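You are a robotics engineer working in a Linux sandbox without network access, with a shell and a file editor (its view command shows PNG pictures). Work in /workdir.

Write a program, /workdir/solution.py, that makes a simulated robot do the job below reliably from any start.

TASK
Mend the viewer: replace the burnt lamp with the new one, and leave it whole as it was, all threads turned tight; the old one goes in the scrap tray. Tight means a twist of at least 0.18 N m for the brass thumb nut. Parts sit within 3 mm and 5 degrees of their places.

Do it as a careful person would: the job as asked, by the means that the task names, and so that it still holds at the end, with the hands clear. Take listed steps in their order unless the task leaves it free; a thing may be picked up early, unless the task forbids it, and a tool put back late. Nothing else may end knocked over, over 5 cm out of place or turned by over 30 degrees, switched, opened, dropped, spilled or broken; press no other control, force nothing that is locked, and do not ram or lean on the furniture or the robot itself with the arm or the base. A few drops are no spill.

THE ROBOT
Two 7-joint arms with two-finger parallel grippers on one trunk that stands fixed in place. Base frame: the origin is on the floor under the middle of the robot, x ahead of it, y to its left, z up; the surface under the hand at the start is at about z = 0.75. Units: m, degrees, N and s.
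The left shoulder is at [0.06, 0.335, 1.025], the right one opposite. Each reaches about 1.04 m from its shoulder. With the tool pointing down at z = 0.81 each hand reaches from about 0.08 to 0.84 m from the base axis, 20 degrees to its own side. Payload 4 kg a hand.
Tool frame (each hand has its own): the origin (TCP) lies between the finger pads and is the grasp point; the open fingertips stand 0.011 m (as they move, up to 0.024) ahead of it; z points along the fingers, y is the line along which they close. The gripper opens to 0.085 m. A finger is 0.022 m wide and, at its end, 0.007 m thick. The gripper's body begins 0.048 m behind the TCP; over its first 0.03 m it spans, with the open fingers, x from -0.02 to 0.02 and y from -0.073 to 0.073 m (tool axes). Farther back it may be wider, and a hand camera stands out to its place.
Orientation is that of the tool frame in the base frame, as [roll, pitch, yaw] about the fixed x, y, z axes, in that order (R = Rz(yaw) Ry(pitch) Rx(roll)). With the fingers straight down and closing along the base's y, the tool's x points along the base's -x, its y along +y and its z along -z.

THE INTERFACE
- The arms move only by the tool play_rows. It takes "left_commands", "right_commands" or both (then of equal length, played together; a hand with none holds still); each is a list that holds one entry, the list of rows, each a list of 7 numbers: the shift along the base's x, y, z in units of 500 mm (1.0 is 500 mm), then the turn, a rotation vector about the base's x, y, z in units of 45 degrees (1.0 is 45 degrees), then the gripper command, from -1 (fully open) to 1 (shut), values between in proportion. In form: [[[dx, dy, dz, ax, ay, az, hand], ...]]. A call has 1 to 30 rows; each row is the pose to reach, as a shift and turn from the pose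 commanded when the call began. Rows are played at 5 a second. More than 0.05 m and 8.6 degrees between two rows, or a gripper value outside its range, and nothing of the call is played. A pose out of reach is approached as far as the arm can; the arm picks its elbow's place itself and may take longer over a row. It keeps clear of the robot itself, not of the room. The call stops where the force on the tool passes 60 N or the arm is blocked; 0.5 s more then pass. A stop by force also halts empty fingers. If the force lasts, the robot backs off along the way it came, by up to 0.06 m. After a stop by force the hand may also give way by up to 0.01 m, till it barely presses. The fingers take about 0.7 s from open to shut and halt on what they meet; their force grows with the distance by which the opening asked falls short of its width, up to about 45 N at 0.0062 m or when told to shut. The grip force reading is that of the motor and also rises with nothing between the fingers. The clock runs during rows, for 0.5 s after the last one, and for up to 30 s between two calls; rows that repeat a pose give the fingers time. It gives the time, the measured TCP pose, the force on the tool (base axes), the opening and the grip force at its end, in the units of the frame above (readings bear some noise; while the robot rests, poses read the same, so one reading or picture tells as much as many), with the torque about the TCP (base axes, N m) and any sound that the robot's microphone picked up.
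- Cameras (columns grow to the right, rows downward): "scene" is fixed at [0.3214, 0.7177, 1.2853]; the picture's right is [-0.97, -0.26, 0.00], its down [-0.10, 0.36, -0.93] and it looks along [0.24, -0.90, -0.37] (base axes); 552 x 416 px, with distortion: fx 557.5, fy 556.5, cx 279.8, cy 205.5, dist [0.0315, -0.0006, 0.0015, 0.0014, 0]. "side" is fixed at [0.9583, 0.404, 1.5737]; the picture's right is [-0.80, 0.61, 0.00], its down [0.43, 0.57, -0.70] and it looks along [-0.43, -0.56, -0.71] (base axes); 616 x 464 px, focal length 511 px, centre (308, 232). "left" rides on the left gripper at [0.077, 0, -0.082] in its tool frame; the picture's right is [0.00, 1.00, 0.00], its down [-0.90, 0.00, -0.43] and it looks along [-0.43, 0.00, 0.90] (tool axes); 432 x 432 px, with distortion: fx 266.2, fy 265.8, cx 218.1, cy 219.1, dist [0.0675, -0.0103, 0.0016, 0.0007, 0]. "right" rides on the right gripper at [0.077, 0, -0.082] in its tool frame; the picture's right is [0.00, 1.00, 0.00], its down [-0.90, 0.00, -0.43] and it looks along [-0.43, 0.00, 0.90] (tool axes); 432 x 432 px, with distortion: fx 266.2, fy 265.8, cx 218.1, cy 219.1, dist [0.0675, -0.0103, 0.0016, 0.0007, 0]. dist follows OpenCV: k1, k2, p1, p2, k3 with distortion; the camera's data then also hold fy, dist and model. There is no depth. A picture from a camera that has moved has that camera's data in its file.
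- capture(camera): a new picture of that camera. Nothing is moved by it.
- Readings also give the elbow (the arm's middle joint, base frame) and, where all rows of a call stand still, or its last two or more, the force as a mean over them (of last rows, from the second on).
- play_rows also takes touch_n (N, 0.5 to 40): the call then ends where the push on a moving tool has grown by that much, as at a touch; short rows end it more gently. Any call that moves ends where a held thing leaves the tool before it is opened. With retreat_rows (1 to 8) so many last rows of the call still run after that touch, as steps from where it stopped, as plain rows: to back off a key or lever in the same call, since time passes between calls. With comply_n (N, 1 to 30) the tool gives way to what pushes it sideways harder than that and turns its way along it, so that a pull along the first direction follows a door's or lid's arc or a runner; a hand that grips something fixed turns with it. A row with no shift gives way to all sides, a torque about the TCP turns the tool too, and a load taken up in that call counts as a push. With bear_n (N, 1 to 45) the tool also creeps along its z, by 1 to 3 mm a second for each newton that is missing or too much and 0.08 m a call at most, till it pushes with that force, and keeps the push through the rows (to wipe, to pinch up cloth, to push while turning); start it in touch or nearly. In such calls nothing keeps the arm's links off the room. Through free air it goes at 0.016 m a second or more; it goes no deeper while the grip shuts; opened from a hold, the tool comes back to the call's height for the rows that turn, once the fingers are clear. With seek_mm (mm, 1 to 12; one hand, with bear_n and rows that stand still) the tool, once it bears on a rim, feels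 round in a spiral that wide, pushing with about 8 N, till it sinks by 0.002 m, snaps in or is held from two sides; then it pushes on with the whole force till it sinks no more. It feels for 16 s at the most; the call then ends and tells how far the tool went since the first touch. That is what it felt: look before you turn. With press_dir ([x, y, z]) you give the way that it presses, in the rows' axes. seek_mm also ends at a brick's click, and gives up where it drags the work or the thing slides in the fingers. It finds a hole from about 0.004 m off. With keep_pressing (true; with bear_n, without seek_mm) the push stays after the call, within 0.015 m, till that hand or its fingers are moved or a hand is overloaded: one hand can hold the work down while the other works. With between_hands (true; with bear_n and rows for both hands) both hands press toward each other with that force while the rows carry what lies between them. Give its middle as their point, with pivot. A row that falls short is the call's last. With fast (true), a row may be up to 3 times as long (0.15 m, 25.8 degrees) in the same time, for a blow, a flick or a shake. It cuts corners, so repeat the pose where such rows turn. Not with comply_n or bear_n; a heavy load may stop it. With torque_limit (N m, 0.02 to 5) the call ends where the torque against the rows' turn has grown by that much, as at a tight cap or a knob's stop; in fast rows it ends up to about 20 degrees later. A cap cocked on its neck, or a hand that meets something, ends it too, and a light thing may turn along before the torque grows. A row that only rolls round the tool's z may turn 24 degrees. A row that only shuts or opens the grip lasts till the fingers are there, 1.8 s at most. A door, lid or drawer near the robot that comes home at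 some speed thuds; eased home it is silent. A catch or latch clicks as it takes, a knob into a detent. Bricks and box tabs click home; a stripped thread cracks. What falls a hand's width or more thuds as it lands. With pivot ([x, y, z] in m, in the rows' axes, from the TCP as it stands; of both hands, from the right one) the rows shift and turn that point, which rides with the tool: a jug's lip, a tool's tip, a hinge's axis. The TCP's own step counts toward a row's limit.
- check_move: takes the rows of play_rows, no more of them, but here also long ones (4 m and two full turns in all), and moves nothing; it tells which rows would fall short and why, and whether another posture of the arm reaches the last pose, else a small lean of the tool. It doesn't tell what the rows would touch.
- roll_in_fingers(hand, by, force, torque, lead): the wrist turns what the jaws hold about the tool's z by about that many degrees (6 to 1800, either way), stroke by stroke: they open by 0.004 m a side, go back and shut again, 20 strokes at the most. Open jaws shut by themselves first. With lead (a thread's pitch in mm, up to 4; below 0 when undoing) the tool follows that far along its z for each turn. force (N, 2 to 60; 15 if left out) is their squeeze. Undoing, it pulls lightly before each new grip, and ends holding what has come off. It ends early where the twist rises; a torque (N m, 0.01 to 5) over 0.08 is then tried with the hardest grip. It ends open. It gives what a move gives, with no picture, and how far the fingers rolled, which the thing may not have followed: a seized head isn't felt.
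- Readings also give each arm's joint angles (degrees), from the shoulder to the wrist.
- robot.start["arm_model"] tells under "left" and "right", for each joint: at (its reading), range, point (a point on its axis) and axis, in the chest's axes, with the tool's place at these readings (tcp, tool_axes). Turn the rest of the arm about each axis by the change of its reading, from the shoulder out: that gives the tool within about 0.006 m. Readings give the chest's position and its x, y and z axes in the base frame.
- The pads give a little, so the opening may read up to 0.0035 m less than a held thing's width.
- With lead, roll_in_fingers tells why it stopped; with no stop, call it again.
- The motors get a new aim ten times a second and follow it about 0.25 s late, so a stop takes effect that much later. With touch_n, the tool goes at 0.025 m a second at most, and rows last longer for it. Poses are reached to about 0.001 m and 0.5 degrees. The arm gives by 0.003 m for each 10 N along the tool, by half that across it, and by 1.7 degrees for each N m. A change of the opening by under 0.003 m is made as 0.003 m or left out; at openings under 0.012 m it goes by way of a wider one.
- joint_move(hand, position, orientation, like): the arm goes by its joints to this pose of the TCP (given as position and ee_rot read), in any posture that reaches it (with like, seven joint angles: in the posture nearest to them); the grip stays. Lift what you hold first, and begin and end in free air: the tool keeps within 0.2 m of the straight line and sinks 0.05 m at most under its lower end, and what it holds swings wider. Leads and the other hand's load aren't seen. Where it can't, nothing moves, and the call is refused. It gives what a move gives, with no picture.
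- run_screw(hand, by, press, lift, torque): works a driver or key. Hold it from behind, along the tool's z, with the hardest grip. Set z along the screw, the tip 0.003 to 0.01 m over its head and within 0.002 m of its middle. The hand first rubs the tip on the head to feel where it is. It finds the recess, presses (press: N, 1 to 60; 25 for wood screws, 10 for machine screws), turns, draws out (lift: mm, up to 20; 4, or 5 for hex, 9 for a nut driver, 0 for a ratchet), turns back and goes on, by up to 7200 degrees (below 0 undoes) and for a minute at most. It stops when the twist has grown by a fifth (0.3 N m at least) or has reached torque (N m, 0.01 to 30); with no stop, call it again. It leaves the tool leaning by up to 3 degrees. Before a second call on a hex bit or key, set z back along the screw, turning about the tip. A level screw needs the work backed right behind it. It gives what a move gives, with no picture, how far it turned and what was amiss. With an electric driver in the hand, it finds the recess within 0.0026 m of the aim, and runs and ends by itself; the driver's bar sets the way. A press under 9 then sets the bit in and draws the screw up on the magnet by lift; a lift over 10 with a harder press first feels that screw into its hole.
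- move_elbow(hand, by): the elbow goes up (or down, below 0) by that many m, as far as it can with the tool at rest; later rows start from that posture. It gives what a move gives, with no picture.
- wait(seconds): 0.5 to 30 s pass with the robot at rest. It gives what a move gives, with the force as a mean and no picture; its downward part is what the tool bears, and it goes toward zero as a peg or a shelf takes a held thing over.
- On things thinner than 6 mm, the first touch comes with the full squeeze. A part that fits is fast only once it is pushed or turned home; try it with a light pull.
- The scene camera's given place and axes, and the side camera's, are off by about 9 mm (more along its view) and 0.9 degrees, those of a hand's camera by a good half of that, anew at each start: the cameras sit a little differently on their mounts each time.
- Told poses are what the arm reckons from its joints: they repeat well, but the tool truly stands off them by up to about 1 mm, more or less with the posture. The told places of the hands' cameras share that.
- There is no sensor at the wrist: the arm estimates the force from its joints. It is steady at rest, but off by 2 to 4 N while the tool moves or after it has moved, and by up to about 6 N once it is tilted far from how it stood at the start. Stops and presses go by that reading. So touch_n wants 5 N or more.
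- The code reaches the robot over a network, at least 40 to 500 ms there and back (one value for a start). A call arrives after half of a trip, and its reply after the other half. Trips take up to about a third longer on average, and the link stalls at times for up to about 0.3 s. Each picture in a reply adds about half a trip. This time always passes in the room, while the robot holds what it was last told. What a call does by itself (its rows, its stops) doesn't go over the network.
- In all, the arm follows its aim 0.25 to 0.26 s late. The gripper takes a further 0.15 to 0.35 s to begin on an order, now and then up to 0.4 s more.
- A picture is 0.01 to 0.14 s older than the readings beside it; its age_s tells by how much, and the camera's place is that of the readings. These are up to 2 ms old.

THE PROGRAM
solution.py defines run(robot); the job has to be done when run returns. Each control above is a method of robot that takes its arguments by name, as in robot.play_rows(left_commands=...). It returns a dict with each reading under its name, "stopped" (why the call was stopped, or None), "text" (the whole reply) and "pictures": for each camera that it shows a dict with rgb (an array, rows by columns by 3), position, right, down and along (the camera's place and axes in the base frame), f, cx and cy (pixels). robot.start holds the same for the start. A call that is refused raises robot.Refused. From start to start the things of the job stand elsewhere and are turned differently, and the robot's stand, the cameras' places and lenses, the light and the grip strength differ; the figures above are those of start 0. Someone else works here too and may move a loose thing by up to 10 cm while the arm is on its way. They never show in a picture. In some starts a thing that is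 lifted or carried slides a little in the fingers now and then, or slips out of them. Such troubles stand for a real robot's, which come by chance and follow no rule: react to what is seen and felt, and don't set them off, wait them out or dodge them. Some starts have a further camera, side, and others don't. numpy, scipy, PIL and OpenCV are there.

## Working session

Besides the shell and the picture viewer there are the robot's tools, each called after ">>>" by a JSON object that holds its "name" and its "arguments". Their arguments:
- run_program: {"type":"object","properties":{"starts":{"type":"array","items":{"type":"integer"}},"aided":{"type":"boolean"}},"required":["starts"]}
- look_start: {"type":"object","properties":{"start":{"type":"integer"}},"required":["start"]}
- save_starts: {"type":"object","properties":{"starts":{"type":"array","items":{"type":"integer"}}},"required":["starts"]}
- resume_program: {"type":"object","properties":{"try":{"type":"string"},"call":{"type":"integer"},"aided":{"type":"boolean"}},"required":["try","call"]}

Start 0 reads:
t: 0.0
left_position: [0.4367, 0.1443, 1.0874]
left_ee_rot: [-180.0, 0.0, -180.0]
left_force: [0.0, 0.0, 0.0]
left_ft_torque: [0.0, 0.0, 0.0]
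left_finger_gap: 0.0853
left_finger_force: 0.1
left_joint angles: [-0.2, 18.5, -37.3, 80.6, 11.2, 84.6, 143.2]
left_elbow: [0.1901, 0.3371, 1.4251]
right_position: [0.3317, -0.1775, 1.1803]
right_ee_rot: [-180.0, 0.0, 180.0]
right_force: [0.0, 0.0, 0.0]
right_ft_torque: [0.0, 0.0, 0.0]
right_finger_gap: 0.0853
right_finger_force: 0.1
right_joint angles: [27.0, 0.1, -2.0, 81.8, 0.0, 98.1, 150.9]
right_elbow: [0.063, -0.3348, 1.446]
chest position: [0.0001, 0.0001, 1.0248]
chest axes: [[1.0, 0.0, 0.0], [0.0, 1.0, 0.0], [0.0, 0.0, 1.0]]
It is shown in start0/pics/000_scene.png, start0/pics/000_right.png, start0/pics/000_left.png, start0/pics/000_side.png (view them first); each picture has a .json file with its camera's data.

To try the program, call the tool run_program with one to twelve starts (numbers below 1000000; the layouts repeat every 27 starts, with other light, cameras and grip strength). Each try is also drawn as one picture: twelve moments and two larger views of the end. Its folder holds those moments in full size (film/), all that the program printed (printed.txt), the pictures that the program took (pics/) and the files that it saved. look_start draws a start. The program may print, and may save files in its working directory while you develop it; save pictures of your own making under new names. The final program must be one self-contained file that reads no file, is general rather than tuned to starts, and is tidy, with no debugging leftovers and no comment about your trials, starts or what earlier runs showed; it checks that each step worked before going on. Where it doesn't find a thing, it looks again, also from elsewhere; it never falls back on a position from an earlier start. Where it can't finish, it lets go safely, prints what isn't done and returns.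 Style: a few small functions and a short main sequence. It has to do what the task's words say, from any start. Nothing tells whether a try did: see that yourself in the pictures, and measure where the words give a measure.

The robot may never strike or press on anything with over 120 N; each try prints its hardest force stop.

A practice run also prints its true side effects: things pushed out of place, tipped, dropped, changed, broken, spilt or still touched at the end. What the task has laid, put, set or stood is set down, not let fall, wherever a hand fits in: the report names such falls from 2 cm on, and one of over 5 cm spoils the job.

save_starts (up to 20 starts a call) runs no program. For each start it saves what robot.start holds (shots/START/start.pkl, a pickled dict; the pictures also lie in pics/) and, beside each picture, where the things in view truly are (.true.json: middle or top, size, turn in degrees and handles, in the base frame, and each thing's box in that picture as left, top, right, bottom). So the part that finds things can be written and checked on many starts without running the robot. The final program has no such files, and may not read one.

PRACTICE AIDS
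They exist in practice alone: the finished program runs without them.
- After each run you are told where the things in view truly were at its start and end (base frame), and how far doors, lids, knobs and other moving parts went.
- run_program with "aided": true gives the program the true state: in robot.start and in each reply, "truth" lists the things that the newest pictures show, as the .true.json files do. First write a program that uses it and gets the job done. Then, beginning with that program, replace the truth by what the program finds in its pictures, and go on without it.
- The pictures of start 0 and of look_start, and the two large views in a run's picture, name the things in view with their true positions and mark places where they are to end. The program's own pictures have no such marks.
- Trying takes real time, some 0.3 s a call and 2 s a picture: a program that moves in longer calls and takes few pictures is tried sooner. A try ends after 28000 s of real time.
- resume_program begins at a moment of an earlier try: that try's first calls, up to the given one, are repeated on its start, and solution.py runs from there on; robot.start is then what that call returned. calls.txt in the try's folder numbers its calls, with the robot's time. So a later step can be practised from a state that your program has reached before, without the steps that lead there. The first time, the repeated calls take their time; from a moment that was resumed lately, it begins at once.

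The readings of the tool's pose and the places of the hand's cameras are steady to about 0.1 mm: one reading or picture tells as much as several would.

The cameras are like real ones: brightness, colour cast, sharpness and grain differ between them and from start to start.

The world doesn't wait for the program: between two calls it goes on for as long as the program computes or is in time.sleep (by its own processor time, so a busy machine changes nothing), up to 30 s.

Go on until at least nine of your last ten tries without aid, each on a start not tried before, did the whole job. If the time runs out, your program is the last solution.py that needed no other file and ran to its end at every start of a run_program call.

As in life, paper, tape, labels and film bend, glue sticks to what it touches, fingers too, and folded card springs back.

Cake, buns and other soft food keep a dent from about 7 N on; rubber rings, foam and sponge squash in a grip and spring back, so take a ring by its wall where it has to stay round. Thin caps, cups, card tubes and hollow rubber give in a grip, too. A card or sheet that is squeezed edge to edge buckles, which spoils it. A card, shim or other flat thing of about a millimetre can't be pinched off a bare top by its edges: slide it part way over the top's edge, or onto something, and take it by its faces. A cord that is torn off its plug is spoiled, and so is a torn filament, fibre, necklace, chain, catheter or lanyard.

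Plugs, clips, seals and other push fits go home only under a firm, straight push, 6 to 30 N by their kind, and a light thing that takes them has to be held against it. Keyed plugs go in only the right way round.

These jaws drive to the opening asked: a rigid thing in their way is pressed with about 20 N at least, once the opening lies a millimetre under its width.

```bash
cd /workdir; ls -laR . | head -50; for f in start0/pics/*.json; do echo $f; cat $f; echo; done; nproc; free -g; python3 -c "import cv2, scipy, numpy; print(cv2.__version__, scipy.__version__, numpy.__version__)"
```

```text
.:
total 16
drwxr-xr-x  4 agent agent 4096 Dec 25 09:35 .
drwxr-xr-x 22 root  root  4096 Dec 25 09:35 ..
drwxr-xr-x  2 agent agent 4096 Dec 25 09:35 pics
drwxr-xr-x  3 agent agent 4096 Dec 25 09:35 start0

./pics:
total 8
drwxr-xr-x 2 agent agent 4096 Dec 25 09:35 .
drwxr-xr-x 4 agent agent 4096 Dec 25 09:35 ..

./start0:
total 12
drwxr-xr-x 3 agent agent 4096 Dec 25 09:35 .
drwxr-xr-x 4 agent agent 4096 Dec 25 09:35 ..
drwxr-xr-x 2 agent agent 4096 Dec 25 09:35 pics

./start0/pics:
total 1244
drwxr-xr-x 2 agent agent   4096 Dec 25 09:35 .
drwxr-xr-x 3 agent agent   4096 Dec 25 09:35 ..
-rw-r--r-- 1 agent agent    269 Jan  1  1970 000_left.json
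-rw-r--r-- 1 agent agent 268709 Jan  1  1970 000_left.png
-rw-r--r-- 1 agent agent    275 Jan  1  1970 000_right.json
-rw-r--r-- 1 agent agent 260308 Jan  1  1970 000_right.png
-rw-r--r-- 1 agent agent    277 Jan  1  1970 000_scene.json
-rw-r--r-- 1 agent agent 307702 Jan  1  1970 000_scene.png
-rw-r--r-- 1 agent agent    195 Jan  1  1970 000_side.json
-rw-r--r-- 1 agent agent 405484 Jan  1  1970 000_side.png
start0/pics/000_left.json
{"position": [0.3598, 0.1448, 1.1688], "right": [0.0008, 1.0, 0.0005], "down": [0.9029, -0.0009, 0.43], "along": [0.43, 0.0001, -0.9029], "f": 266.2, "cx": 218.1, "cy": 219.1, "fy": 265.8, "dist": [0.0675, -0.0103, 0.0016, 0.0007, 0], "model": "radial", "age_s": 0.082}
start0/pics/000_right.json
{"position": [0.2553, -0.1774, 1.2622], "right": [0.0013, 1.0, 0.0004], "down": [0.9026, -0.0014, 0.4303], "along": [0.4303, -0.0003, -0.9026], "f": 266.2, "cx": 218.1, "cy": 219.1, "fy": 265.8, "dist": [0.0675, -0.0103, 0.0016, 0.0007, 0], "model": "radial", "age_s": 0.088}
start0/pics/000_scene.json
{"position": [0.3214, 0.7177, 1.2853], "right": [-0.9656, -0.2599, 0.0], "down": [-0.0974, 0.3619, -0.9271], "along": [0.2409, -0.8953, -0.3747], "f": 557.5, "cx": 279.8, "cy": 205.5, "fy": 556.5, "dist": [0.0315, -0.0006, 0.0015, 0.0014, 0], "model": "radial", "age_s": 0.078}
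start0/pics/000_side.json
{"position": [0.9583, 0.404, 1.5737], "right": [-0.7956, 0.6058, 0.0], "down": [0.4303, 0.5651, -0.7039], "along": [-0.4264, -0.56, -0.7103], "f": 511.0, "cx": 308.0, "cy": 232.0, "age_s": 0.083}
2
               total        used        free      shared  buff/cache   available
Mem:               3           0           3           0           0           3
Swap:              0           0           0
4.12.0 1.16.1 2.3.5
```

View /workdir/start0/pics/000_scene.png

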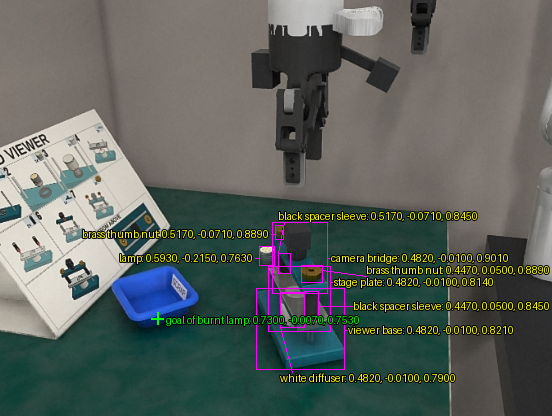

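View /workdir/start0/pics/000_right.png

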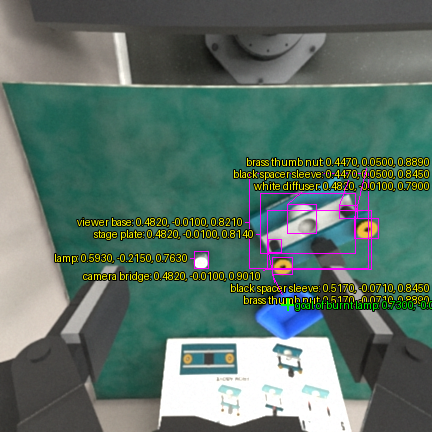

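View /workdir/start0/pics/000_left.png

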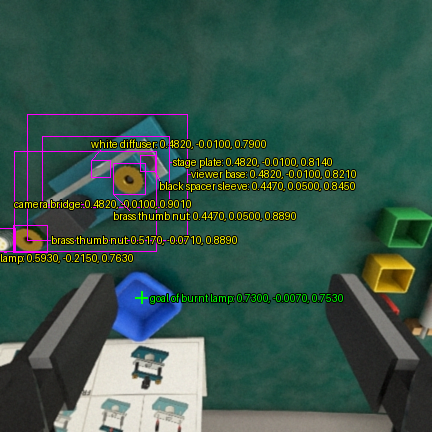

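View /workdir/start0/pics/000_side.png

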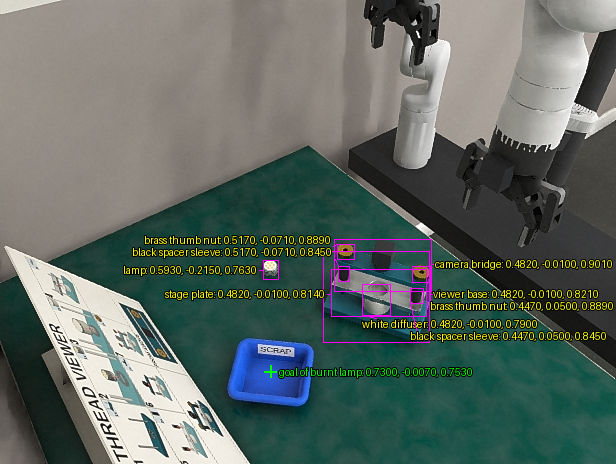

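>>> {"name": "save_starts", "arguments": {"starts": [0,1,2,3,4,5,6,7,8,9,10,11,12,13,14,15,16,17,18,19]}}

```text
shots/0: start.pkl, pics/000_scene.true.json, pics/000_right.true.json, pics/000_left.true.json, pics/000_side.true.json
shots/1: start.pkl, pics/000_scene.true.json, pics/000_right.true.json, pics/000_left.true.json, pics/000_side.true.json
shots/2: start.pkl, pics/000_scene.true.json, pics/000_right.true.json, pics/000_left.true.json, pics/000_side.true.json
shots/3: start.pkl, pics/000_scene.true.json, pics/000_right.true.json, pics/000_left.true.json, pics/000_side.true.json
shots/4: start.pkl, pics/000_scene.true.json, pics/000_right.true.json, pics/000_left.true.json, pics/000_side.true.json
shots/5: start.pkl, pics/000_scene.true.json, pics/000_right.true.json, pics/000_left.true.json, pics/000_side.true.json
shots/6: start.pkl, pics/000_scene.true.json, pics/000_right.true.json, pics/000_left.true.json, pics/000_side.true.json
shots/7: start.pkl, pics/000_scene.true.json, pics/000_right.true.json, pics/000_left.true.json, pics/000_side.true.json
shots/8: start.pkl, pics/000_scene.true.json, pics/000_right.true.json, pics/000_left.true.json, pics/000_side.true.json
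shots/9: start.pkl, pics/000_scene.true.json, pics/000_right.true.json, pics/000_left.true.json, pics/000_side.true.json
shots/10: start.pkl, pics/000_scene.true.json, pics/000_right.true.json, pics/000_left.true.json, pics/000_side.true.json
shots/11: start.pkl, pics/000_scene.true.json, pics/000_right.true.json, pics/000_left.true.json, pics/000_side.true.json
shots/12: start.pkl, pics/000_scene.true.json, pics/000_right.true.json, pics/000_left.true.json, pics/000_side.true.json
shots/13: start.pkl, pics/000_scene.true.json, pics/000_right.true.json, pics/000_left.true.json, pics/000_side.true.json
shots/14: start.pkl, pics/000_scene.true.json, pics/000_right.true.json, pics/000_left.true.json, pics/000_side.true.json
shots/15: start.pkl, pics/000_scene.true.json, pics/000_right.true.json, pics/000_left.true.json, pics/000_side.true.json
shots/16: start.pkl, pics/000_scene.true.json, pics/000_right.true.json, pics/000_left.true.json, pics/000_side.true.json
shots/17: start.pkl, pics/000_scene.true.json, pics/000_right.true.json, pics/000_left.true.json, pics/000_side.true.json
shots/18: start.pkl, pics/000_scene.true.json, pics/000_right.true.json, pics/000_left.true.json, pics/000_side.true.json
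shots/19: start.pkl, pics/000_scene.true.json, pics/000_right.true.json, pics/000_left.true.json, pics/000_side.true.json
```

>>> {"name": "save_starts", "arguments": {"starts": [20,21,22,23,24,25,26]}}

```text
shots/20: start.pkl, pics/000_scene.true.json, pics/000_right.true.json, pics/000_left.true.json, pics/000_side.true.json
shots/21: start.pkl, pics/000_scene.true.json, pics/000_right.true.json, pics/000_left.true.json, pics/000_side.true.json
shots/22: start.pkl, pics/000_scene.true.json, pics/000_right.true.json, pics/000_left.true.json, pics/000_side.true.json
shots/23: start.pkl, pics/000_scene.true.json, pics/000_right.true.json, pics/000_left.true.json, pics/000_side.true.json
shots/24: start.pkl, pics/000_scene.true.json, pics/000_right.true.json, pics/000_left.true.json, pics/000_side.true.json
shots/25: start.pkl, pics/000_scene.true.json, pics/000_right.true.json, pics/000_left.true.json, pics/000_side.true.json
shots/26: start.pkl, pics/000_scene.true.json, pics/000_right.true.json, pics/000_left.true.json, pics/000_side.true.json
```

```bash
cd /workdir; ls shots/0 shots/0/pics; for f in shots/0/pics/*.true.json; do echo $f; cat $f; echo; done; python3 -c "
import pickle
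d=pickle.load(open('shots/0/start.pkl','rb'))
for k,v in d.items():
    if k=='pictures':
        for c,p in v.items(): print(c,{a:(b if a!='rgb' else b.shape) for a,b in p.items()})
    else: print(k,v)
"
```

```text
shots/0:
pics
start.pkl

shots/0/pics:
000_left.json
000_left.png
000_left.true.json
000_right.json
000_right.png
000_right.true.json
000_scene.json
000_scene.png
000_scene.true.json
000_side.json
000_side.png
000_side.true.json
shots/0/pics/000_left.true.json
{"time_s": 0.0, "things": [{"name": "viewer base", "centre": [0.482, -0.01, 0.821], "size": [0.19, 0.09, 0.141], "yaw": -60.0, "tilt": 0, "foot_top_z": [0.75, 0.891], "box": [27, 114, 187, 240]}, {"name": "lamp", "centre": [0.593, -0.215, 0.763], "size": [0.03, 0.03, 0.026], "yaw": 90.0, "tilt": 0, "foot_top_z": [0.75, 0.776], "box": [-2, 228, 15, 251]}, {"name": "white diffuser", "centre": [0.482, -0.01, 0.79], "size": [0.054, 0.054, 0.036], "yaw": -60.0, "tilt": 0, "foot_top_z": [0.772, 0.808], "box": [91, 160, 110, 177]}, {"name": "stage plate", "centre": [0.482, -0.01, 0.814], "size": [0.17, 0.05, 0.012], "yaw": -60.0, "tilt": 0, "foot_top_z": [0.808, 0.82], "box": [42, 136, 169, 207]}, {"name": "camera bridge", "centre": [0.482, -0.01, 0.901], "size": [0.17, 0.036, 0.062], "yaw": -60.0, "tilt": 0, "foot_top_z": [0.87, 0.932], "box": [14, 151, 156, 251]}, {"name": "black spacer sleeve", "centre": [0.447, 0.05, 0.845], "size": [0.02, 0.02, 0.05], "yaw": -60.0, "tilt": 0, "foot_top_z": [0.82, 0.87], "box": [140, 155, 155, 171]}, {"name": "black spacer sleeve", "centre": [0.517, -0.071, 0.845], "size": [0.02, 0.02, 0.05], "yaw": -60.0, "tilt": 0, "foot_top_z": [0.82, 0.87]}, {"name": "brass thumb nut", "centre": [0.447, 0.05, 0.889], "size": [0.03, 0.03, 0.015], "yaw": -60.0, "tilt": 0, "foot_top_z":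 [0.882, 0.897], "box": [113, 163, 145, 194]}, {"name": "brass thumb nut", "centre": [0.517, -0.071, 0.889], "size": [0.03, 0.03, 0.015], "yaw": -60.0, "tilt": 0, "foot_top_z": [0.882, 0.897], "box": [13, 225, 47, 252]}, {"name": "scrap tray", "top": [0.73, -0.007, 0.753], "size": [0.084, 0.064], "yaw": -44.0}]}
shots/0/pics/000_right.true.json
{"time_s": 0.0, "things": [{"name": "viewer base", "centre": [0.482, -0.01, 0.821], "size": [0.19, 0.09, 0.141], "yaw": -60.0, "tilt": 0, "foot_top_z": [0.75, 0.891], "box": [249, 173, 368, 268]}, {"name": "lamp", "centre": [0.593, -0.215, 0.763], "size": [0.03, 0.03, 0.026], "yaw": 90.0, "tilt": 0, "foot_top_z": [0.75, 0.776], "box": [194, 251, 208, 268]}, {"name": "white diffuser", "centre": [0.482, -0.01, 0.79], "size": [0.054, 0.054, 0.036], "yaw": -60.0, "tilt": 0, "foot_top_z": [0.772, 0.808], "box": [287, 204, 316, 233]}, {"name": "stage plate", "centre": [0.482, -0.01, 0.814], "size": [0.17, 0.05, 0.012], "yaw": -60.0, "tilt": 0, "foot_top_z": [0.808, 0.82], "box": [260, 193, 355, 253]}, {"name": "camera bridge", "centre": [0.482, -0.01, 0.901], "size": [0.17, 0.036, 0.062], "yaw": -60.0, "tilt": 0, "foot_top_z": [0.87, 0.932], "box": [267, 210, 371, 269]}, {"name": "black spacer sleeve", "centre": [0.447, 0.05, 0.845], "size": [0.02, 0.02, 0.05], "yaw": -60.0, "tilt": 0, "foot_top_z": [0.82, 0.87], "box": [339, 205, 357, 218]}, {"name": "black spacer sleeve", "centre": [0.517, -0.071, 0.845], "size": [0.02, 0.02, 0.05], "yaw": -60.0, "tilt": 0, "foot_top_z": [0.82, 0.87], "box": [268, 239, 281, 252]}, {"name": "brass thumb nut", "centre": [0.447, 0.05, 0.889], "size": [0.03, 0.03, 0.015], "yaw": -60.0, "tilt": 0, "foot_top_z": [0.882, 0.897], "box": [354, 218, 378, 238]}, {"name": "brass thumb nut", "centre": [0.517, -0.071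, 0.889], "size": [0.03, 0.03, 0.015], "yaw": -60.0, "tilt": 0, "foot_top_z": [0.882, 0.897], "box": [272, 257, 292, 274]}, {"name": "scrap tray", "top": [0.73, -0.007, 0.753], "size": [0.084, 0.064], "yaw": -44.0}]}
shots/0/pics/000_scene.true.json
{"time_s": 0.0, "things": [{"name": "viewer base", "centre": [0.482, -0.01, 0.821], "size": [0.19, 0.09, 0.141], "yaw": -60.0, "tilt": 0, "foot_top_z": [0.75, 0.891], "box": [256, 288, 344, 369]}, {"name": "lamp", "centre": [0.593, -0.215, 0.763], "size": [0.03, 0.03, 0.026], "yaw": 90.0, "tilt": 0, "foot_top_z": [0.75, 0.776], "box": [259, 246, 274, 265]}, {"name": "white diffuser", "centre": [0.482, -0.01, 0.79], "size": [0.054, 0.054, 0.036], "yaw": -60.0, "tilt": 0, "foot_top_z": [0.772, 0.808], "box": [280, 292, 304, 327]}, {"name": "stage plate", "centre": [0.482, -0.01, 0.814], "size": [0.17, 0.05, 0.012], "yaw": -60.0, "tilt": 0, "foot_top_z": [0.808, 0.82], "box": [268, 266, 330, 331]}, {"name": "camera bridge", "centre": [0.482, -0.01, 0.901], "size": [0.17, 0.036, 0.062], "yaw": -60.0, "tilt": 0, "foot_top_z": [0.87, 0.932], "box": [272, 222, 327, 293]}, {"name": "black spacer sleeve", "centre": [0.447, 0.05, 0.845], "size": [0.02, 0.02, 0.05], "yaw": -60.0, "tilt": 0, "foot_top_z": [0.82, 0.87], "box": [304, 291, 318, 320]}, {"name": "black spacer sleeve", "centre": [0.517, -0.071, 0.845], "size": [0.02, 0.02, 0.05], "yaw": -60.0, "tilt": 0, "foot_top_z": [0.82, 0.87], "box": [278, 253, 290, 273]}, {"name": "brass thumb nut", "centre": [0.447, 0.05, 0.889], "size": [0.03, 0.03, 0.015], "yaw": -60.0, "tilt": 0, "foot_top_z": [0.882, 0.897], "box": [301, 265, 322, 282]}, {"name": "brass thumb nut", "centre": [0.517, -0.071, 0.889], "size": [0.03, 0.03, 0.015], "yaw": -60.0, "tilt": 0, "foot_top_z": [0.882, 0.897], "box":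 [275, 225, 283, 239]}, {"name": "scrap tray", "top": [0.73, -0.007, 0.753], "size": [0.084, 0.064], "yaw": -44.0}]}
shots/0/pics/000_side.true.json
{"time_s": 0.0, "things": [{"name": "viewer base", "centre": [0.482, -0.01, 0.821], "size": [0.19, 0.09, 0.141], "yaw": -60.0, "tilt": 0, "foot_top_z": [0.75, 0.891], "box": [323, 251, 429, 342]}, {"name": "lamp", "centre": [0.593, -0.215, 0.763], "size": [0.03, 0.03, 0.026], "yaw": 90.0, "tilt": 0, "foot_top_z": [0.75, 0.776], "box": [263, 260, 278, 279]}, {"name": "white diffuser", "centre": [0.482, -0.01, 0.79], "size": [0.054, 0.054, 0.036], "yaw": -60.0, "tilt": 0, "foot_top_z": [0.772, 0.808], "box": [362, 284, 390, 315]}, {"name": "stage plate", "centre": [0.482, -0.01, 0.814], "size": [0.17, 0.05, 0.012], "yaw": -60.0, "tilt": 0, "foot_top_z": [0.808, 0.82], "box": [331, 269, 426, 316]}, {"name": "camera bridge", "centre": [0.482, -0.01, 0.901], "size": [0.17, 0.036, 0.062], "yaw": -60.0, "tilt": 0, "foot_top_z": [0.87, 0.932], "box": [334, 239, 431, 291]}, {"name": "black spacer sleeve", "centre": [0.447, 0.05, 0.845], "size": [0.02, 0.02, 0.05], "yaw": -60.0, "tilt": 0, "foot_top_z": [0.82, 0.87], "box": [410, 288, 423, 303]}, {"name": "black spacer sleeve", "centre": [0.517, -0.071, 0.845], "size": [0.02, 0.02, 0.05], "yaw": -60.0, "tilt": 0, "foot_top_z": [0.82, 0.87], "box": [338, 266, 349, 281]}, {"name": "brass thumb nut", "centre": [0.447, 0.05, 0.889], "size": [0.03, 0.03, 0.015], "yaw": -60.0, "tilt": 0, "foot_top_z": [0.882, 0.897], "box": [412, 266, 430, 282]}, {"name": "brass thumb nut", "centre": [0.517, -0.071, 0.889], "size": [0.03, 0.03, 0.015], "yaw": -60.0, "tilt": 0, "foot_top_z": [0.882, 0.897], "box": [337, 244, 354, 259]}, {"name": "scrap tray", "top": [0.73, -0.007, 0.753], "size": [0.084, 0.064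], "yaw": -44.0}]}
stopped None
text t: 0.0
left_position: [0.4367, 0.1443, 1.0874]
left_ee_rot: [-180.0, 0.0, -180.0]
left_force: [0.0, 0.0, 0.0]
left_ft_torque: [0.0, 0.0, 0.0]
left_finger_gap: 0.0853
left_finger_force: 0.1
left_joint angles: [-0.2, 18.5, -37.3, 80.6, 11.2, 84.6, 143.2]
left_elbow: [0.1901, 0.3371, 1.4251]
right_position: [0.3317, -0.1775, 1.1803]
right_ee_rot: [-180.0, 0.0, 180.0]
right_force: [0.0, 0.0, 0.0]
right_ft_torque: [0.0, 0.0, 0.0]
right_finger_gap: 0.0853
right_finger_force: 0.1
right_joint angles: [27.0, 0.1, -2.0, 81.8, 0.0, 98.1, 150.9]
right_elbow: [0.063, -0.3348, 1.446]
chest position: [0.0001, 0.0001, 1.0248]
chest axes: [[1.0, 0.0, 0.0], [0.0, 1.0, 0.0], [0.0, 0.0, 1.0]]
t 0.0
left_position [0.4367, 0.1443, 1.0874]
left_ee_rot [-180.0, 0.0, -180.0]
left_force [0.0, 0.0, 0.0]
left_ft_torque [0.0, 0.0, 0.0]
left_finger_gap 0.0853
left_finger_force 0.1
left_joint angles [-0.2, 18.5, -37.3, 80.6, 11.2, 84.6, 143.2]
left_elbow [0.1901, 0.3371, 1.4251]
right_position [0.3317, -0.1775, 1.1803]
right_ee_rot [-180.0, 0.0, 180.0]
right_force [0.0, 0.0, 0.0]
right_ft_torque [0.0, 0.0, 0.0]
right_finger_gap 0.0853
right_finger_force 0.1
right_joint angles [27.0, 0.1, -2.0, 81.8, 0.0, 98.1, 150.9]
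right_elbow [0.063, -0.3348, 1.446]
chest position [0.0001, 0.0001, 1.0248]
chest axes [[1.0, 0.0, 0.0], [0.0, 1.0, 0.0], [0.0, 0.0, 1.0]]
scene {'position': array([0.3214, 0.7177, 1.2853]), 'right': array([-0.9656, -0.2599,  0.    ]), 'down': array([-0.0974,  0.3619, -0.9271]), 'along': array([ 0.2409, -0.8953, -0.3747]), 'f': 557.5, 'cx': 279.8, 'cy': 205.5, 'fy': 556.5, 'dist': array([ 0.0315, -0.0006,  0.0015,  0.0014,  0.    ]), 'model': 'radial', 'age_s': 0.078, 'rgb': (416, 552, 3)}
right {'position': array([ 0.2553, -0.1774,  1.2622]), 'right': array([1.3e-03, 1.0e+00, 4.0e-04]), 'down': array([ 0.9026, -0.0014,  0.4303]), 'along': array([ 4.303e-01, -3.000e-04, -9.026e-01]), 'f': 266.2, 'cx': 218.1, 'cy': 219.1, 'fy': 265.8, 'dist': array([ 0.0675, -0.0103,  0.0016,  0.0007,  0.    ]), 'model': 'radial', 'age_s': 0.088, 'rgb': (432, 432, 3)}
left {'position': array([0.3598, 0.1448, 1.1688]), 'right': array([8.e-04, 1.e+00, 5.e-04]), 'down': array([ 9.029e-01, -9.000e-04,  4.300e-01]), 'along': array([ 4.300e-01,  1.000e-04, -9.029e-01]), 'f': 266.2, 'cx': 218.1, 'cy': 219.1, 'fy': 265.8, 'dist': array([ 0.0675, -0.0103,  0.0016,  0.0007,  0.    ]), 'model': 'radial', 'age_s': 0.082, 'rgb': (432, 432, 3)}
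side {'position': array([0.9583, 0.404 , 1.5737]), 'right': array([-0.7956,  0.6058,  0.    ]), 'down': array([ 0.4303,  0.5651, -0.7039]), 'along': array([-0.4264, -0.56  , -0.7103]), 'f': 511.0, 'cx': 308.0, 'cy': 232.0, 'age_s': 0.083, 'rgb': (464, 616, 3)}
arm_model {'left': {'at': [-0.17, 18.51, -37.34, 80.57, 11.16, 84.64, 143.2], 'range': [[-175.0, 175.0], [-126.0, 126.0], [-175.0, 175.0], [2.0, 145.0], [-175.0, 175.0], [-117.0, 117.0], [-175.0, 175.0]], 'point': [[0.06, 0.33, -0.1284], [0.06, 0.3354, 0.0], [0.1268, 0.342, 0.1995], [0.1899, 0.3371, 0.4002], [0.3525, 0.2078, 0.3819], [0.4369, 0.1445, 0.372], [0.4367, 0.1444, 0.2045]], 'axis': [[0.0, 0.0, -1.0], [-0.003, 1.0, 0.0], [0.3175, 0.001, 0.9483], [0.5728, 0.7968, -0.1926], [0.7975, -0.5959, -0.0937], [0.5986, 0.8011, 0.0001], [-0.0001, 0.0002, -1.0]], 'slides': [False, False, False, False, False, False, False], 'tcp': [0.4367, 0.1444, 0.0625], 'tool_axes': [[-1.0, -0.0005, 0.0001], [-0.0005, 1.0, 0.0002], [-0.0001, 0.0002, -1.0]]}, 'right': {'at': [27.02, 0.1, -2.03, 81.81, 0.0, 98.08, 150.94], 'range': [[-175.0, 175.0], [-126.0, 126.0], [-175.0, 175.0], [2.0, 145.0], [-175.0, 175.0], [-117.0, 117.0], [-175.0, 175.0]], 'point': [[0.06, -0.33, -0.1284], [0.0624, -0.3348, 0.0], [0.0657, -0.3403, 0.2104], [0.0629, -0.3346, 0.4208], [0.2402, -0.2288, 0.4501], [0.3318, -0.1777, 0.465], [0.3317, -0.1775, 0.2975]], 'axis': [[0.0, 0.0, 1.0], [-0.4543, 0.8908, 0.0], [-0.0015, -0.0008, -1.0], [-0.4856, 0.8742, 0.0001], [-0.8655, -0.4808, -0.1407], [-0.4856, 0.8742, 0.0001], [-0.0001, -0.0002, 1.0]], 'slides': [False, False, False, False, False, False, False], 'tcp': [0.3317, -0.1775, 0.1555], 'tool_axes': [[-1.0, 0.0001, -0.0001], [0.0001, 1.0, 0.0002], [0.0001, 0.0002, -1.0]]}}
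```

```bash
cd /workdir; cat > tools_load.py <<'E'
import pickle, json, glob, numpy as np
def load(s):
    d=pickle.load(open(f'/workdir/shots/{s}/start.pkl','rb'))
    return d
def truth(s):
    out={}
    for f in sorted(glob.glob(f'/workdir/shots/{s}/pics/*.true.json')):
        for t in json.load(open(f))['things']:
            k=(t['name'],tuple(t.get('centre',t.get('top'))))
            t=dict(t); t.pop('box',None)
            out[k]=t
    return list(out.values())
E
python3 -c "
from tools_load import *
for s in range(27):
    d=load(s)
    print(s, list(d['pictures']), d['left_position'], d['right_position'], d['chest position'], d['left_ee_rot'], d['right_ee_rot'])
    for t in truth(s):
        print('    ',t['name'],t.get('centre',t.get('top')),t['size'],t['yaw'],t.get('foot_top_z'))
" | head -150
```

```text
0 ['scene', 'right', 'left', 'side'] [0.4367, 0.1443, 1.0874] [0.3317, -0.1775, 1.1803] [0.0001, 0.0001, 1.0248] [-180.0, 0.0, -180.0] [-180.0, 0.0, 180.0]
     viewer base [0.482, -0.01, 0.821] [0.19, 0.09, 0.141] -60.0 [0.75, 0.891]
     lamp [0.593, -0.215, 0.763] [0.03, 0.03, 0.026] 90.0 [0.75, 0.776]
     white diffuser [0.482, -0.01, 0.79] [0.054, 0.054, 0.036] -60.0 [0.772, 0.808]
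     stage plate [0.482, -0.01, 0.814] [0.17, 0.05, 0.012] -60.0 [0.808, 0.82]
     camera bridge [0.482, -0.01, 0.901] [0.17, 0.036, 0.062] -60.0 [0.87, 0.932]
     black spacer sleeve [0.447, 0.05, 0.845] [0.02, 0.02, 0.05] -60.0 [0.82, 0.87]
     black spacer sleeve [0.517, -0.071, 0.845] [0.02, 0.02, 0.05] -60.0 [0.82, 0.87]
     brass thumb nut [0.447, 0.05, 0.889] [0.03, 0.03, 0.015] -60.0 [0.882, 0.897]
     brass thumb nut [0.517, -0.071, 0.889] [0.03, 0.03, 0.015] -60.0 [0.882, 0.897]
     scrap tray [0.73, -0.007, 0.753] [0.084, 0.064] -44.0 None
1 ['scene', 'right', 'left', 'side'] [0.407, 0.2131, 1.1465] [0.4289, -0.1653, 1.1213] [-0.0, 0.0001, 1.0248] [-179.9, 0.0, -179.9] [-180.0, 0.0, 180.0]
     viewer base [0.728, 0.145, 0.821] [0.19, 0.09, 0.141] -102.0 [0.75, 0.891]
     lamp [0.489, 0.106, 0.763] [0.03, 0.03, 0.026] 128.0 [0.75, 0.776]
     white diffuser [0.728, 0.145, 0.79] [0.054, 0.054, 0.036] -102.0 [0.772, 0.808]
     stage plate [0.728, 0.145, 0.814] [0.17, 0.05, 0.012] -102.0 [0.808, 0.82]
     camera bridge [0.728, 0.145, 0.901] [0.17, 0.036, 0.062] -102.0 [0.87, 0.932]
     black spacer sleeve [0.742, 0.213, 0.845] [0.02, 0.02, 0.05] -102.0 [0.82, 0.87]
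     black spacer sleeve [0.713, 0.076, 0.845] [0.02, 0.02, 0.05] -102.0 [0.82, 0.87]
     brass thumb nut [0.742, 0.213, 0.889] [0.03, 0.03, 0.015] -102.0 [0.882, 0.897]
     brass thumb nut [0.713, 0.076, 0.889] [0.03, 0.03, 0.015] -102.0 [0.882, 0.897]
     scrap tray [0.66, -0.135, 0.753] [0.084, 0.064] -133.0 None
     scrap tray [0.66, -0.135, 0.77] [0.136, 0.116, 0.04] 47.0 [0.75, 0.79]
2 ['scene', 'right', 'left', 'side'] [0.3908, 0.243, 1.1749] [0.3623, -0.101, 1.1814] [-0.0001, 0.0, 1.0249] [-179.9, 0.1, -179.9] [-180.0, -0.1, 180.0]
     viewer base [0.642, 0.112, 0.821] [0.19, 0.09, 0.141] -43.0 [0.75, 0.891]
     lamp [0.671, -0.107, 0.763] [0.03, 0.03, 0.026] -168.0 [0.75, 0.776]
     white diffuser [0.642, 0.112, 0.79] [0.054, 0.054, 0.036] -43.0 [0.772, 0.808]
     stage plate [0.642, 0.112, 0.814] [0.17, 0.05, 0.012] -43.0 [0.808, 0.82]
     camera bridge [0.642, 0.112, 0.901] [0.17, 0.036, 0.062] -43.0 [0.87, 0.932]
     black spacer sleeve [0.591, 0.16, 0.845] [0.02, 0.02, 0.05] -43.0 [0.82, 0.87]
     black spacer sleeve [0.693, 0.064, 0.845] [0.02, 0.02, 0.05] -43.0 [0.82, 0.87]
     brass thumb nut [0.591, 0.16, 0.889] [0.03, 0.03, 0.015] -43.0 [0.882, 0.897]
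     brass thumb nut [0.693, 0.064, 0.889] [0.03, 0.03, 0.015] -43.0 [0.882, 0.897]
     scrap tray [0.57, -0.215, 0.753] [0.084, 0.064] 90.0 None
3 ['scene', 'right', 'left', 'side'] [0.3425, 0.1557, 1.2097] [0.4079, -0.2104, 1.1321] [-0.0, 0.0003, 1.0246] [180.0, 0.0, -179.9] [-179.9, 0.0, -179.9]
     viewer base [0.561, 0.024, 0.821] [0.19, 0.09, 0.141] -165.0 [0.75, 0.891]
     lamp [0.643, 0.178, 0.763] [0.03, 0.03, 0.026] 99.0 [0.75, 0.776]
     white diffuser [0.561, 0.024, 0.79] [0.054, 0.054, 0.036] -165.0 [0.772, 0.808]
     stage plate [0.561, 0.024, 0.814] [0.17, 0.05, 0.012] -165.0 [0.808, 0.82]
     camera bridge [0.561, 0.024, 0.901] [0.17, 0.036, 0.062] -165.0 [0.87, 0.932]
     black spacer sleeve [0.628, 0.042, 0.845] [0.02, 0.02, 0.05] -165.0 [0.82, 0.87]
     black spacer sleeve [0.493, 0.006, 0.845] [0.02, 0.02, 0.05] -165.0 [0.82, 0.87]
     brass thumb nut [0.628, 0.042, 0.889] [0.03, 0.03, 0.015] -165.0 [0.882, 0.897]
     brass thumb nut [0.493, 0.006, 0.889] [0.03, 0.03, 0.015] -165.0 [0.882, 0.897]
     scrap tray [0.52, -0.215, 0.753] [0.084, 0.064] 90.0 None
     scrap tray [0.52, -0.215, 0.77] [0.136, 0.116, 0.04] -90.0 [0.75, 0.79]
4 ['scene', 'right', 'left', 'side'] [0.4292, 0.1649, 1.1213] [0.4192, -0.1881, 1.1229] [-0.0, 0.0, 1.0247] [-180.0, 0.0, -180.0] [180.0, 0.0, 180.0]
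     viewer base [0.664, -0.021, 0.821] [0.19, 0.09, 0.141] -171.0 [0.75, 0.891]
     lamp [0.76, 0.163, 0.763] [0.03, 0.03, 0.026] 111.0 [0.75, 0.776]
     white diffuser [0.664, -0.021, 0.79] [0.054, 0.054, 0.036] -171.0 [0.772, 0.808]
     stage plate [0.664, -0.021, 0.814] [0.17, 0.05, 0.012] -171.0 [0.808, 0.82]
     camera bridge [0.664, -0.021, 0.901] [0.17, 0.036, 0.062] -171.0 [0.87, 0.932]
     black spacer sleeve [0.733, -0.01, 0.845] [0.02, 0.02, 0.05] -171.0 [0.82, 0.87]
     black spacer sleeve [0.594, -0.031, 0.845] [0.02, 0.02, 0.05] -171.0 [0.82, 0.87]
     brass thumb nut [0.733, -0.01, 0.889] [0.03, 0.03, 0.015] -171.0 [0.882, 0.897]
     brass thumb nut [0.594, -0.031, 0.889] [0.03, 0.03, 0.015] -171.0 [0.882, 0.897]
     scrap tray [0.57, -0.265, 0.753] [0.084, 0.064] 90.0 None
     scrap tray [0.57, -0.265, 0.77] [0.136, 0.116, 0.04] -90.0 [0.75, 0.79]
5 ['scene', 'right', 'left', 'side'] [0.4461, 0.1119, 1.0875] [0.4199, -0.1878, 1.1501] [0.0, -0.0001, 1.0247] [180.0, 0.0, -179.9] [179.9, 0.1, -179.9]
     viewer base [0.672, -0.024, 0.821] [0.19, 0.09, 0.141] -109.0 [0.75, 0.891]
     lamp [0.548, -0.014, 0.763] [0.03, 0.03, 0.026] -68.0 [0.75, 0.776]
     white diffuser [0.672, -0.024, 0.79] [0.054, 0.054, 0.036] -109.0 [0.772, 0.808]
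     stage plate [0.672, -0.024, 0.814] [0.17, 0.05, 0.012] -109.0 [0.808, 0.82]
     camera bridge [0.672, -0.024, 0.901] [0.17, 0.036, 0.062] -109.0 [0.87, 0.932]
     black spacer sleeve [0.695, 0.042, 0.845] [0.02, 0.02, 0.05] -109.0 [0.82, 0.87]
     black spacer sleeve [0.65, -0.091, 0.845] [0.02, 0.02, 0.05] -109.0 [0.82, 0.87]
     brass thumb nut [0.695, 0.042, 0.889] [0.03, 0.03, 0.015] -109.0 [0.882, 0.897]
     brass thumb nut [0.65, -0.091, 0.889] [0.03, 0.03, 0.015] -109.0 [0.882, 0.897]
     scrap tray [0.523, -0.156, 0.753] [0.084, 0.064] -87.0 None
     scrap tray [0.523, -0.156, 0.77] [0.136, 0.116, 0.04] 93.0 [0.75, 0.79]
6 ['scene', 'right', 'left', 'side'] [0.4082, 0.2122, 1.1465] [0.3656, -0.0869, 1.1387] [0.0, 0.0, 1.0249] [180.0, 0.0, -179.9] [-180.0, 0.0, -179.9]
     viewer base [0.583, 0.149, 0.821] [0.19, 0.09, 0.141] -81.0 [0.75, 0.891]
     lamp [0.426, 0.11, 0.763] [0.03, 0.03, 0.026] -47.0 [0.75, 0.776]
     white diffuser [0.583, 0.149, 0.79] [0.054, 0.054, 0.036] -81.0 [0.772, 0.808]
     stage plate [0.583, 0.149, 0.814] [0.17, 0.05, 0.012] -81.0 [0.808, 0.82]
     camera bridge [0.583, 0.149, 0.901] [0.17, 0.036, 0.062] -81.0 [0.87, 0.932]
     black spacer sleeve [0.572, 0.219, 0.845] [0.02, 0.02, 0.05] -81.0 [0.82, 0.87]
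     black spacer sleeve [0.593, 0.08, 0.845] [0.02, 0.02, 0.05] -81.0 [0.82, 0.87]
     brass thumb nut [0.572, 0.219, 0.889] [0.03, 0.03, 0.015] -81.0 [0.882, 0.897]
     brass thumb nut [0.593, 0.08, 0.889] [0.03, 0.03, 0.015] -81.0 [0.882, 0.897]
     scrap tray [0.602, -0.117, 0.753] [0.084, 0.064] 82.0 None
     scrap tray [0.602, -0.117, 0.77] [0.136, 0.116, 0.04] -98.0 [0.75, 0.79]
7 ['scene', 'right', 'left', 'side'] [0.4168, 0.1962, 1.1408] [0.4192, -0.189, 1.1583] [-0.0001, -0.0002, 1.0247] [180.0, 0.1, -179.9] [-180.0, 0.1, -179.9]
     viewer base [0.552, 0.067, 0.821] [0.19, 0.09, 0.141] -81.0 [0.75, 0.891]
     lamp [0.741, 0.07, 0.763] [0.03, 0.03, 0.026] 169.0 [0.75, 0.776]
     white diffuser [0.552, 0.067, 0.79] [0.054, 0.054, 0.036] -81.0 [0.772, 0.808]
     stage plate [0.552, 0.067, 0.814] [0.17, 0.05, 0.012] -81.0 [0.808, 0.82]
     camera bridge [0.552, 0.067, 0.901] [0.17, 0.036, 0.062] -81.0 [0.87, 0.932]
     black spacer sleeve [0.541, 0.136, 0.845] [0.02, 0.02, 0.05] -81.0 [0.82, 0.87]
     black spacer sleeve [0.564, -0.002, 0.845] [0.02, 0.02, 0.05] -81.0 [0.82, 0.87]
     brass thumb nut [0.541, 0.136, 0.889] [0.03, 0.03, 0.015] -81.0 [0.882, 0.897]
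     brass thumb nut [0.564, -0.002, 0.889] [0.03, 0.03, 0.015] -81.0 [0.882, 0.897]
     scrap tray [0.52, -0.215, 0.753] [0.084, 0.064] 90.0 None
     scrap tray [0.52, -0.215, 0.77] [0.136, 0.116, 0.04] -90.0 [0.75, 0.79]
8 ['scene', 'right', 'left', 'side'] [0.41, 0.2081, 1.1677] [0.4351, -0.1492, 1.1091] [-0.0001, -0.0, 1.0248] [179.9, 0.0, 180.0] [-180.0, 0.1, -180.0]
     viewer base [0.705, 0.09, 0.821] [0.19, 0.09, 0.141] -123.0 [0.75, 0.891]
     lamp [0.479, 0.126, 0.763] [0.03, 0.03, 0.026] -12.0 [0.75, 0.776]
     white diffuser [0.705, 0.09, 0.79] [0.054, 0.054, 0.036] -123.0 [0.772, 0.808]
     stage plate [0.705, 0.09, 0.814] [0.17, 0.05, 0.012] -123.0 [0.808, 0.82]
     camera bridge [0.705, 0.09, 0.901] [0.17, 0.036, 0.062] -123.0 [0.87, 0.932]
     black spacer sleeve [0.743, 0.149, 0.845] [0.02, 0.02, 0.05] -123.0 [0.82, 0.87]
     black spacer sleeve [0.666, 0.032, 0.845] [0.02, 0.02, 0.05] -123.0 [0.82, 0.87]
     brass thumb nut [0.743, 0.149, 0.889] [0.03, 0.03, 0.015] -123.0 [0.882, 0.897]
     brass thumb nut [0.666, 0.032, 0.889] [0.03, 0.03, 0.015] -123.0 [0.882, 0.897]
     scrap tray [0.5, -0.007, 0.753] [0.084, 0.064] -30.0 None
     scrap tray [0.5, -0.007, 0.77] [0.136, 0.116, 0.04] 150.0 [0.75, 0.79]
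9 ['scene', 'right', 'left', 'side'] [0.4081, 0.212, 1.1278] [0.4292, -0.1651, 1.1214] [-0.0001, 0.0002, 1.0247] [180.0, 0.0, -179.9] [179.9, 0.1, -179.9]
     viewer base [0.627, 0.128, 0.821] [0.19, 0.09, 0.141] -45.0 [0.75, 0.891]
     lamp [0.574, 0.296, 0.763] [0.03, 0.03, 0.026] 22.0 [0.75, 0.776]
     white diffuser [0.627, 0.128, 0.79] [0.054, 0.054, 0.036] -45.0 [0.772, 0.808]
     stage plate [0.627, 0.128, 0.814] [0.17, 0.05, 0.012] -45.0 [0.808, 0.82]
     camera bridge [0.627, 0.128, 0.901] [0.17, 0.036, 0.062] -45.0 [0.87, 0.932]
     black spacer sleeve [0.577, 0.177, 0.845] [0.02, 0.02, 0.05] -45.0 [0.82, 0.87]
     black spacer sleeve [0.677, 0.079, 0.845] [0.02, 0.02, 0.05] -45.0 [0.82, 0.87]
     brass thumb nut [0.577, 0.177, 0.889] [0.03, 0.03, 0.015] -45.0 [0.882, 0.897]
     brass thumb nut [0.677, 0.079, 0.889] [0.03, 0.03, 0.015] -45.0 [0.882, 0.897]
     scrap tray [0.598, -0.134, 0.753] [0.084, 0.064] -134.0 None
     scrap tray [0.598, -0.134, 0.77] [0.136, 0.116, 0.04] 46.0 [0.75, 0.79]
10 ['scene', 'right', 'left', 'side'] [0.4218, 0.1827, 1.1497] [0.4368, -0.1431, 1.1183] [0.0001, -0.0, 1.0247] [180.0, 0.0, -180.0] [180.0, 0.0, -180.0]
     viewer base [0.525, 0.071, 0.821] [0.19, 0.09, 0.141] -100.0 [0.75, 0.891]
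     lamp [0.562, -0.086, 0.763] [0.03, 0.03, 0.026] 131.0 [0.75, 0.776]
     white diffuser [0.525, 0.071, 0.79] [0.054, 0.054, 0.036] -100.0 [0.772, 0.808]
     stage plate [0.525, 0.071, 0.814] [0.17, 0.05, 0.012] -100.0 [0.808, 0.82]
     camera bridge [0.525, 0.071, 0.901] [0.17, 0.036, 0.062] -100.0 [0.87, 0.932]
     black spacer sleeve [0.537, 0.14, 0.845] [0.02, 0.02, 0.05] -100.0 [0.82, 0.87]
     black spacer sleeve [0.512, 0.002, 0.845] [0.02, 0.02, 0.05] -100.0 [0.82, 0.87]
     brass thumb nut [0.537, 0.14, 0.889] [0.03, 0.03, 0.015] -100.0 [0.882, 0.897]
     brass thumb nut [0.512, 0.002, 0.889] [0.03, 0.03, 0.015] -100.0 [0.882, 0.897]
     scrap tray [0.52, -0.265, 0.753] [0.084, 0.064] 90.0 None
     scrap tray [0.52, -0.265, 0.77] [0.136, 0.116, 0.04] -90.0 [0.75, 0.79]
11 ['scene', 'right', 'left', 'side'] [0.4516, 0.0861, 1.1183] [0.3264, -0.1869, 1.2073] [-0.0001, 0.0001, 1.0248] [-180.0, 0.0, 180.0] [-180.0, 0.0, 180.0]
     viewer base [0.523, -0.049, 0.821] [0.19, 0.09, 0.141] -80.0 [0.75, 0.891]
     lamp [0.589, 0.124, 0.763] [0.03, 0.03, 0.026] 96.0 [0.75, 0.776]
     white diffuser [0.523, -0.049, 0.79] [0.054, 0.054, 0.036] -80.0 [0.772, 0.808]
     stage plate [0.523, -0.049, 0.814] [0.17, 0.05, 0.012] -80.0 [0.808, 0.82]
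     camera bridge [0.523, -0.049, 0.901] [0.17, 0.036, 0.062] -80.0 [0.87, 0.932]
     black spacer sleeve [0.512, 0.02, 0.845] [0.02, 0.02, 0.05] -80.0 [0.82, 0.87]
     black spacer sleeve [0.535, -0.118, 0.845] [0.02, 0.02, 0.05] -80.0 [0.82, 0.87]
     brass thumb nut [0.512, 0.02, 0.889] [0.03, 0.03, 0.015] -80.0 [0.882, 0.897]
     brass thumb nut [0.535, -0.118, 0.889] [0.03, 0.03, 0.015] -80.0 [0.882, 0.897]
     scrap tray [0.693, -0.109, 0.753] [0.084, 0.064] -98.0 None
12 ['scene', 'right', 'left', 'side'] [0.4064, 0.2146, 1.1152] [0.416, -0.1952, 1.1566] [0.0, -0.0002, 1.0248] [180.0, 0.0, -180.0] [180.0, 0.0, -179.9]
     viewer base [0.488, 0.062, 0.821] [0.19, 0.09, 0.141] -88.0 [0.75, 0.891]
     lamp [0.721, 0.161, 0.763] [0.03, 0.03, 0.026] 169.0 [0.75, 0.776]
     white diffuser [0.488, 0.062, 0.79] [0.054, 0.054, 0.036] -88.0 [0.772, 0.808]
     stage plate [0.488, 0.062, 0.814] [0.17, 0.05, 0.012] -88.0 [0.808, 0.82]
     camera bridge [0.488, 0.062, 0.901] [0.17, 0.036, 0.062] -88.0 [0.87, 0.932]
     black spacer sleeve [0.485, 0.132, 0.845] [0.02, 0.02, 0.05] -88.0 [0.82, 0.87]
     black spacer sleeve [0.491, -0.008, 0.845] [0.02, 0.02, 0.05] -88.0 [0.82, 0.87]
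     brass thumb nut [0.485, 0.132, 0.889] [0.03, 0.03, 0.015] -88.0 [0.882, 0.897]Traceback (most recent call last):
  File "<string>", line 7, in <module>
    print('    ',t['name'],t.get('centre',t.get('top')),t['size'],t['yaw'],t.get('foot_top_z'))
    ~~~~~^^^^^^^^^^^^^^^^^^^^^^^^^^^^^^^^^^^^^^^^^^^^^^^^^^^^^^^^^^^^^^^^^^^^^^^^^^^^^^^^^^^^^^
BrokenPipeError: [Errno 32] Broken pipe
```

```bash
cd /workdir; mkdir -p v; python3 -c "
from tools_load import *
import cv2
d=load(0)
for c in ['scene','side','left','right']:
    im=d['pictures'][c]['rgb'][:,:,::-1]
    cv2.imwrite(f'v/s0_{c}.png',cv2.resize(im,None,fx=2.2,fy=2.2,interpolation=cv2.INTER_CUBIC))
"
```

```text
(no output)
```

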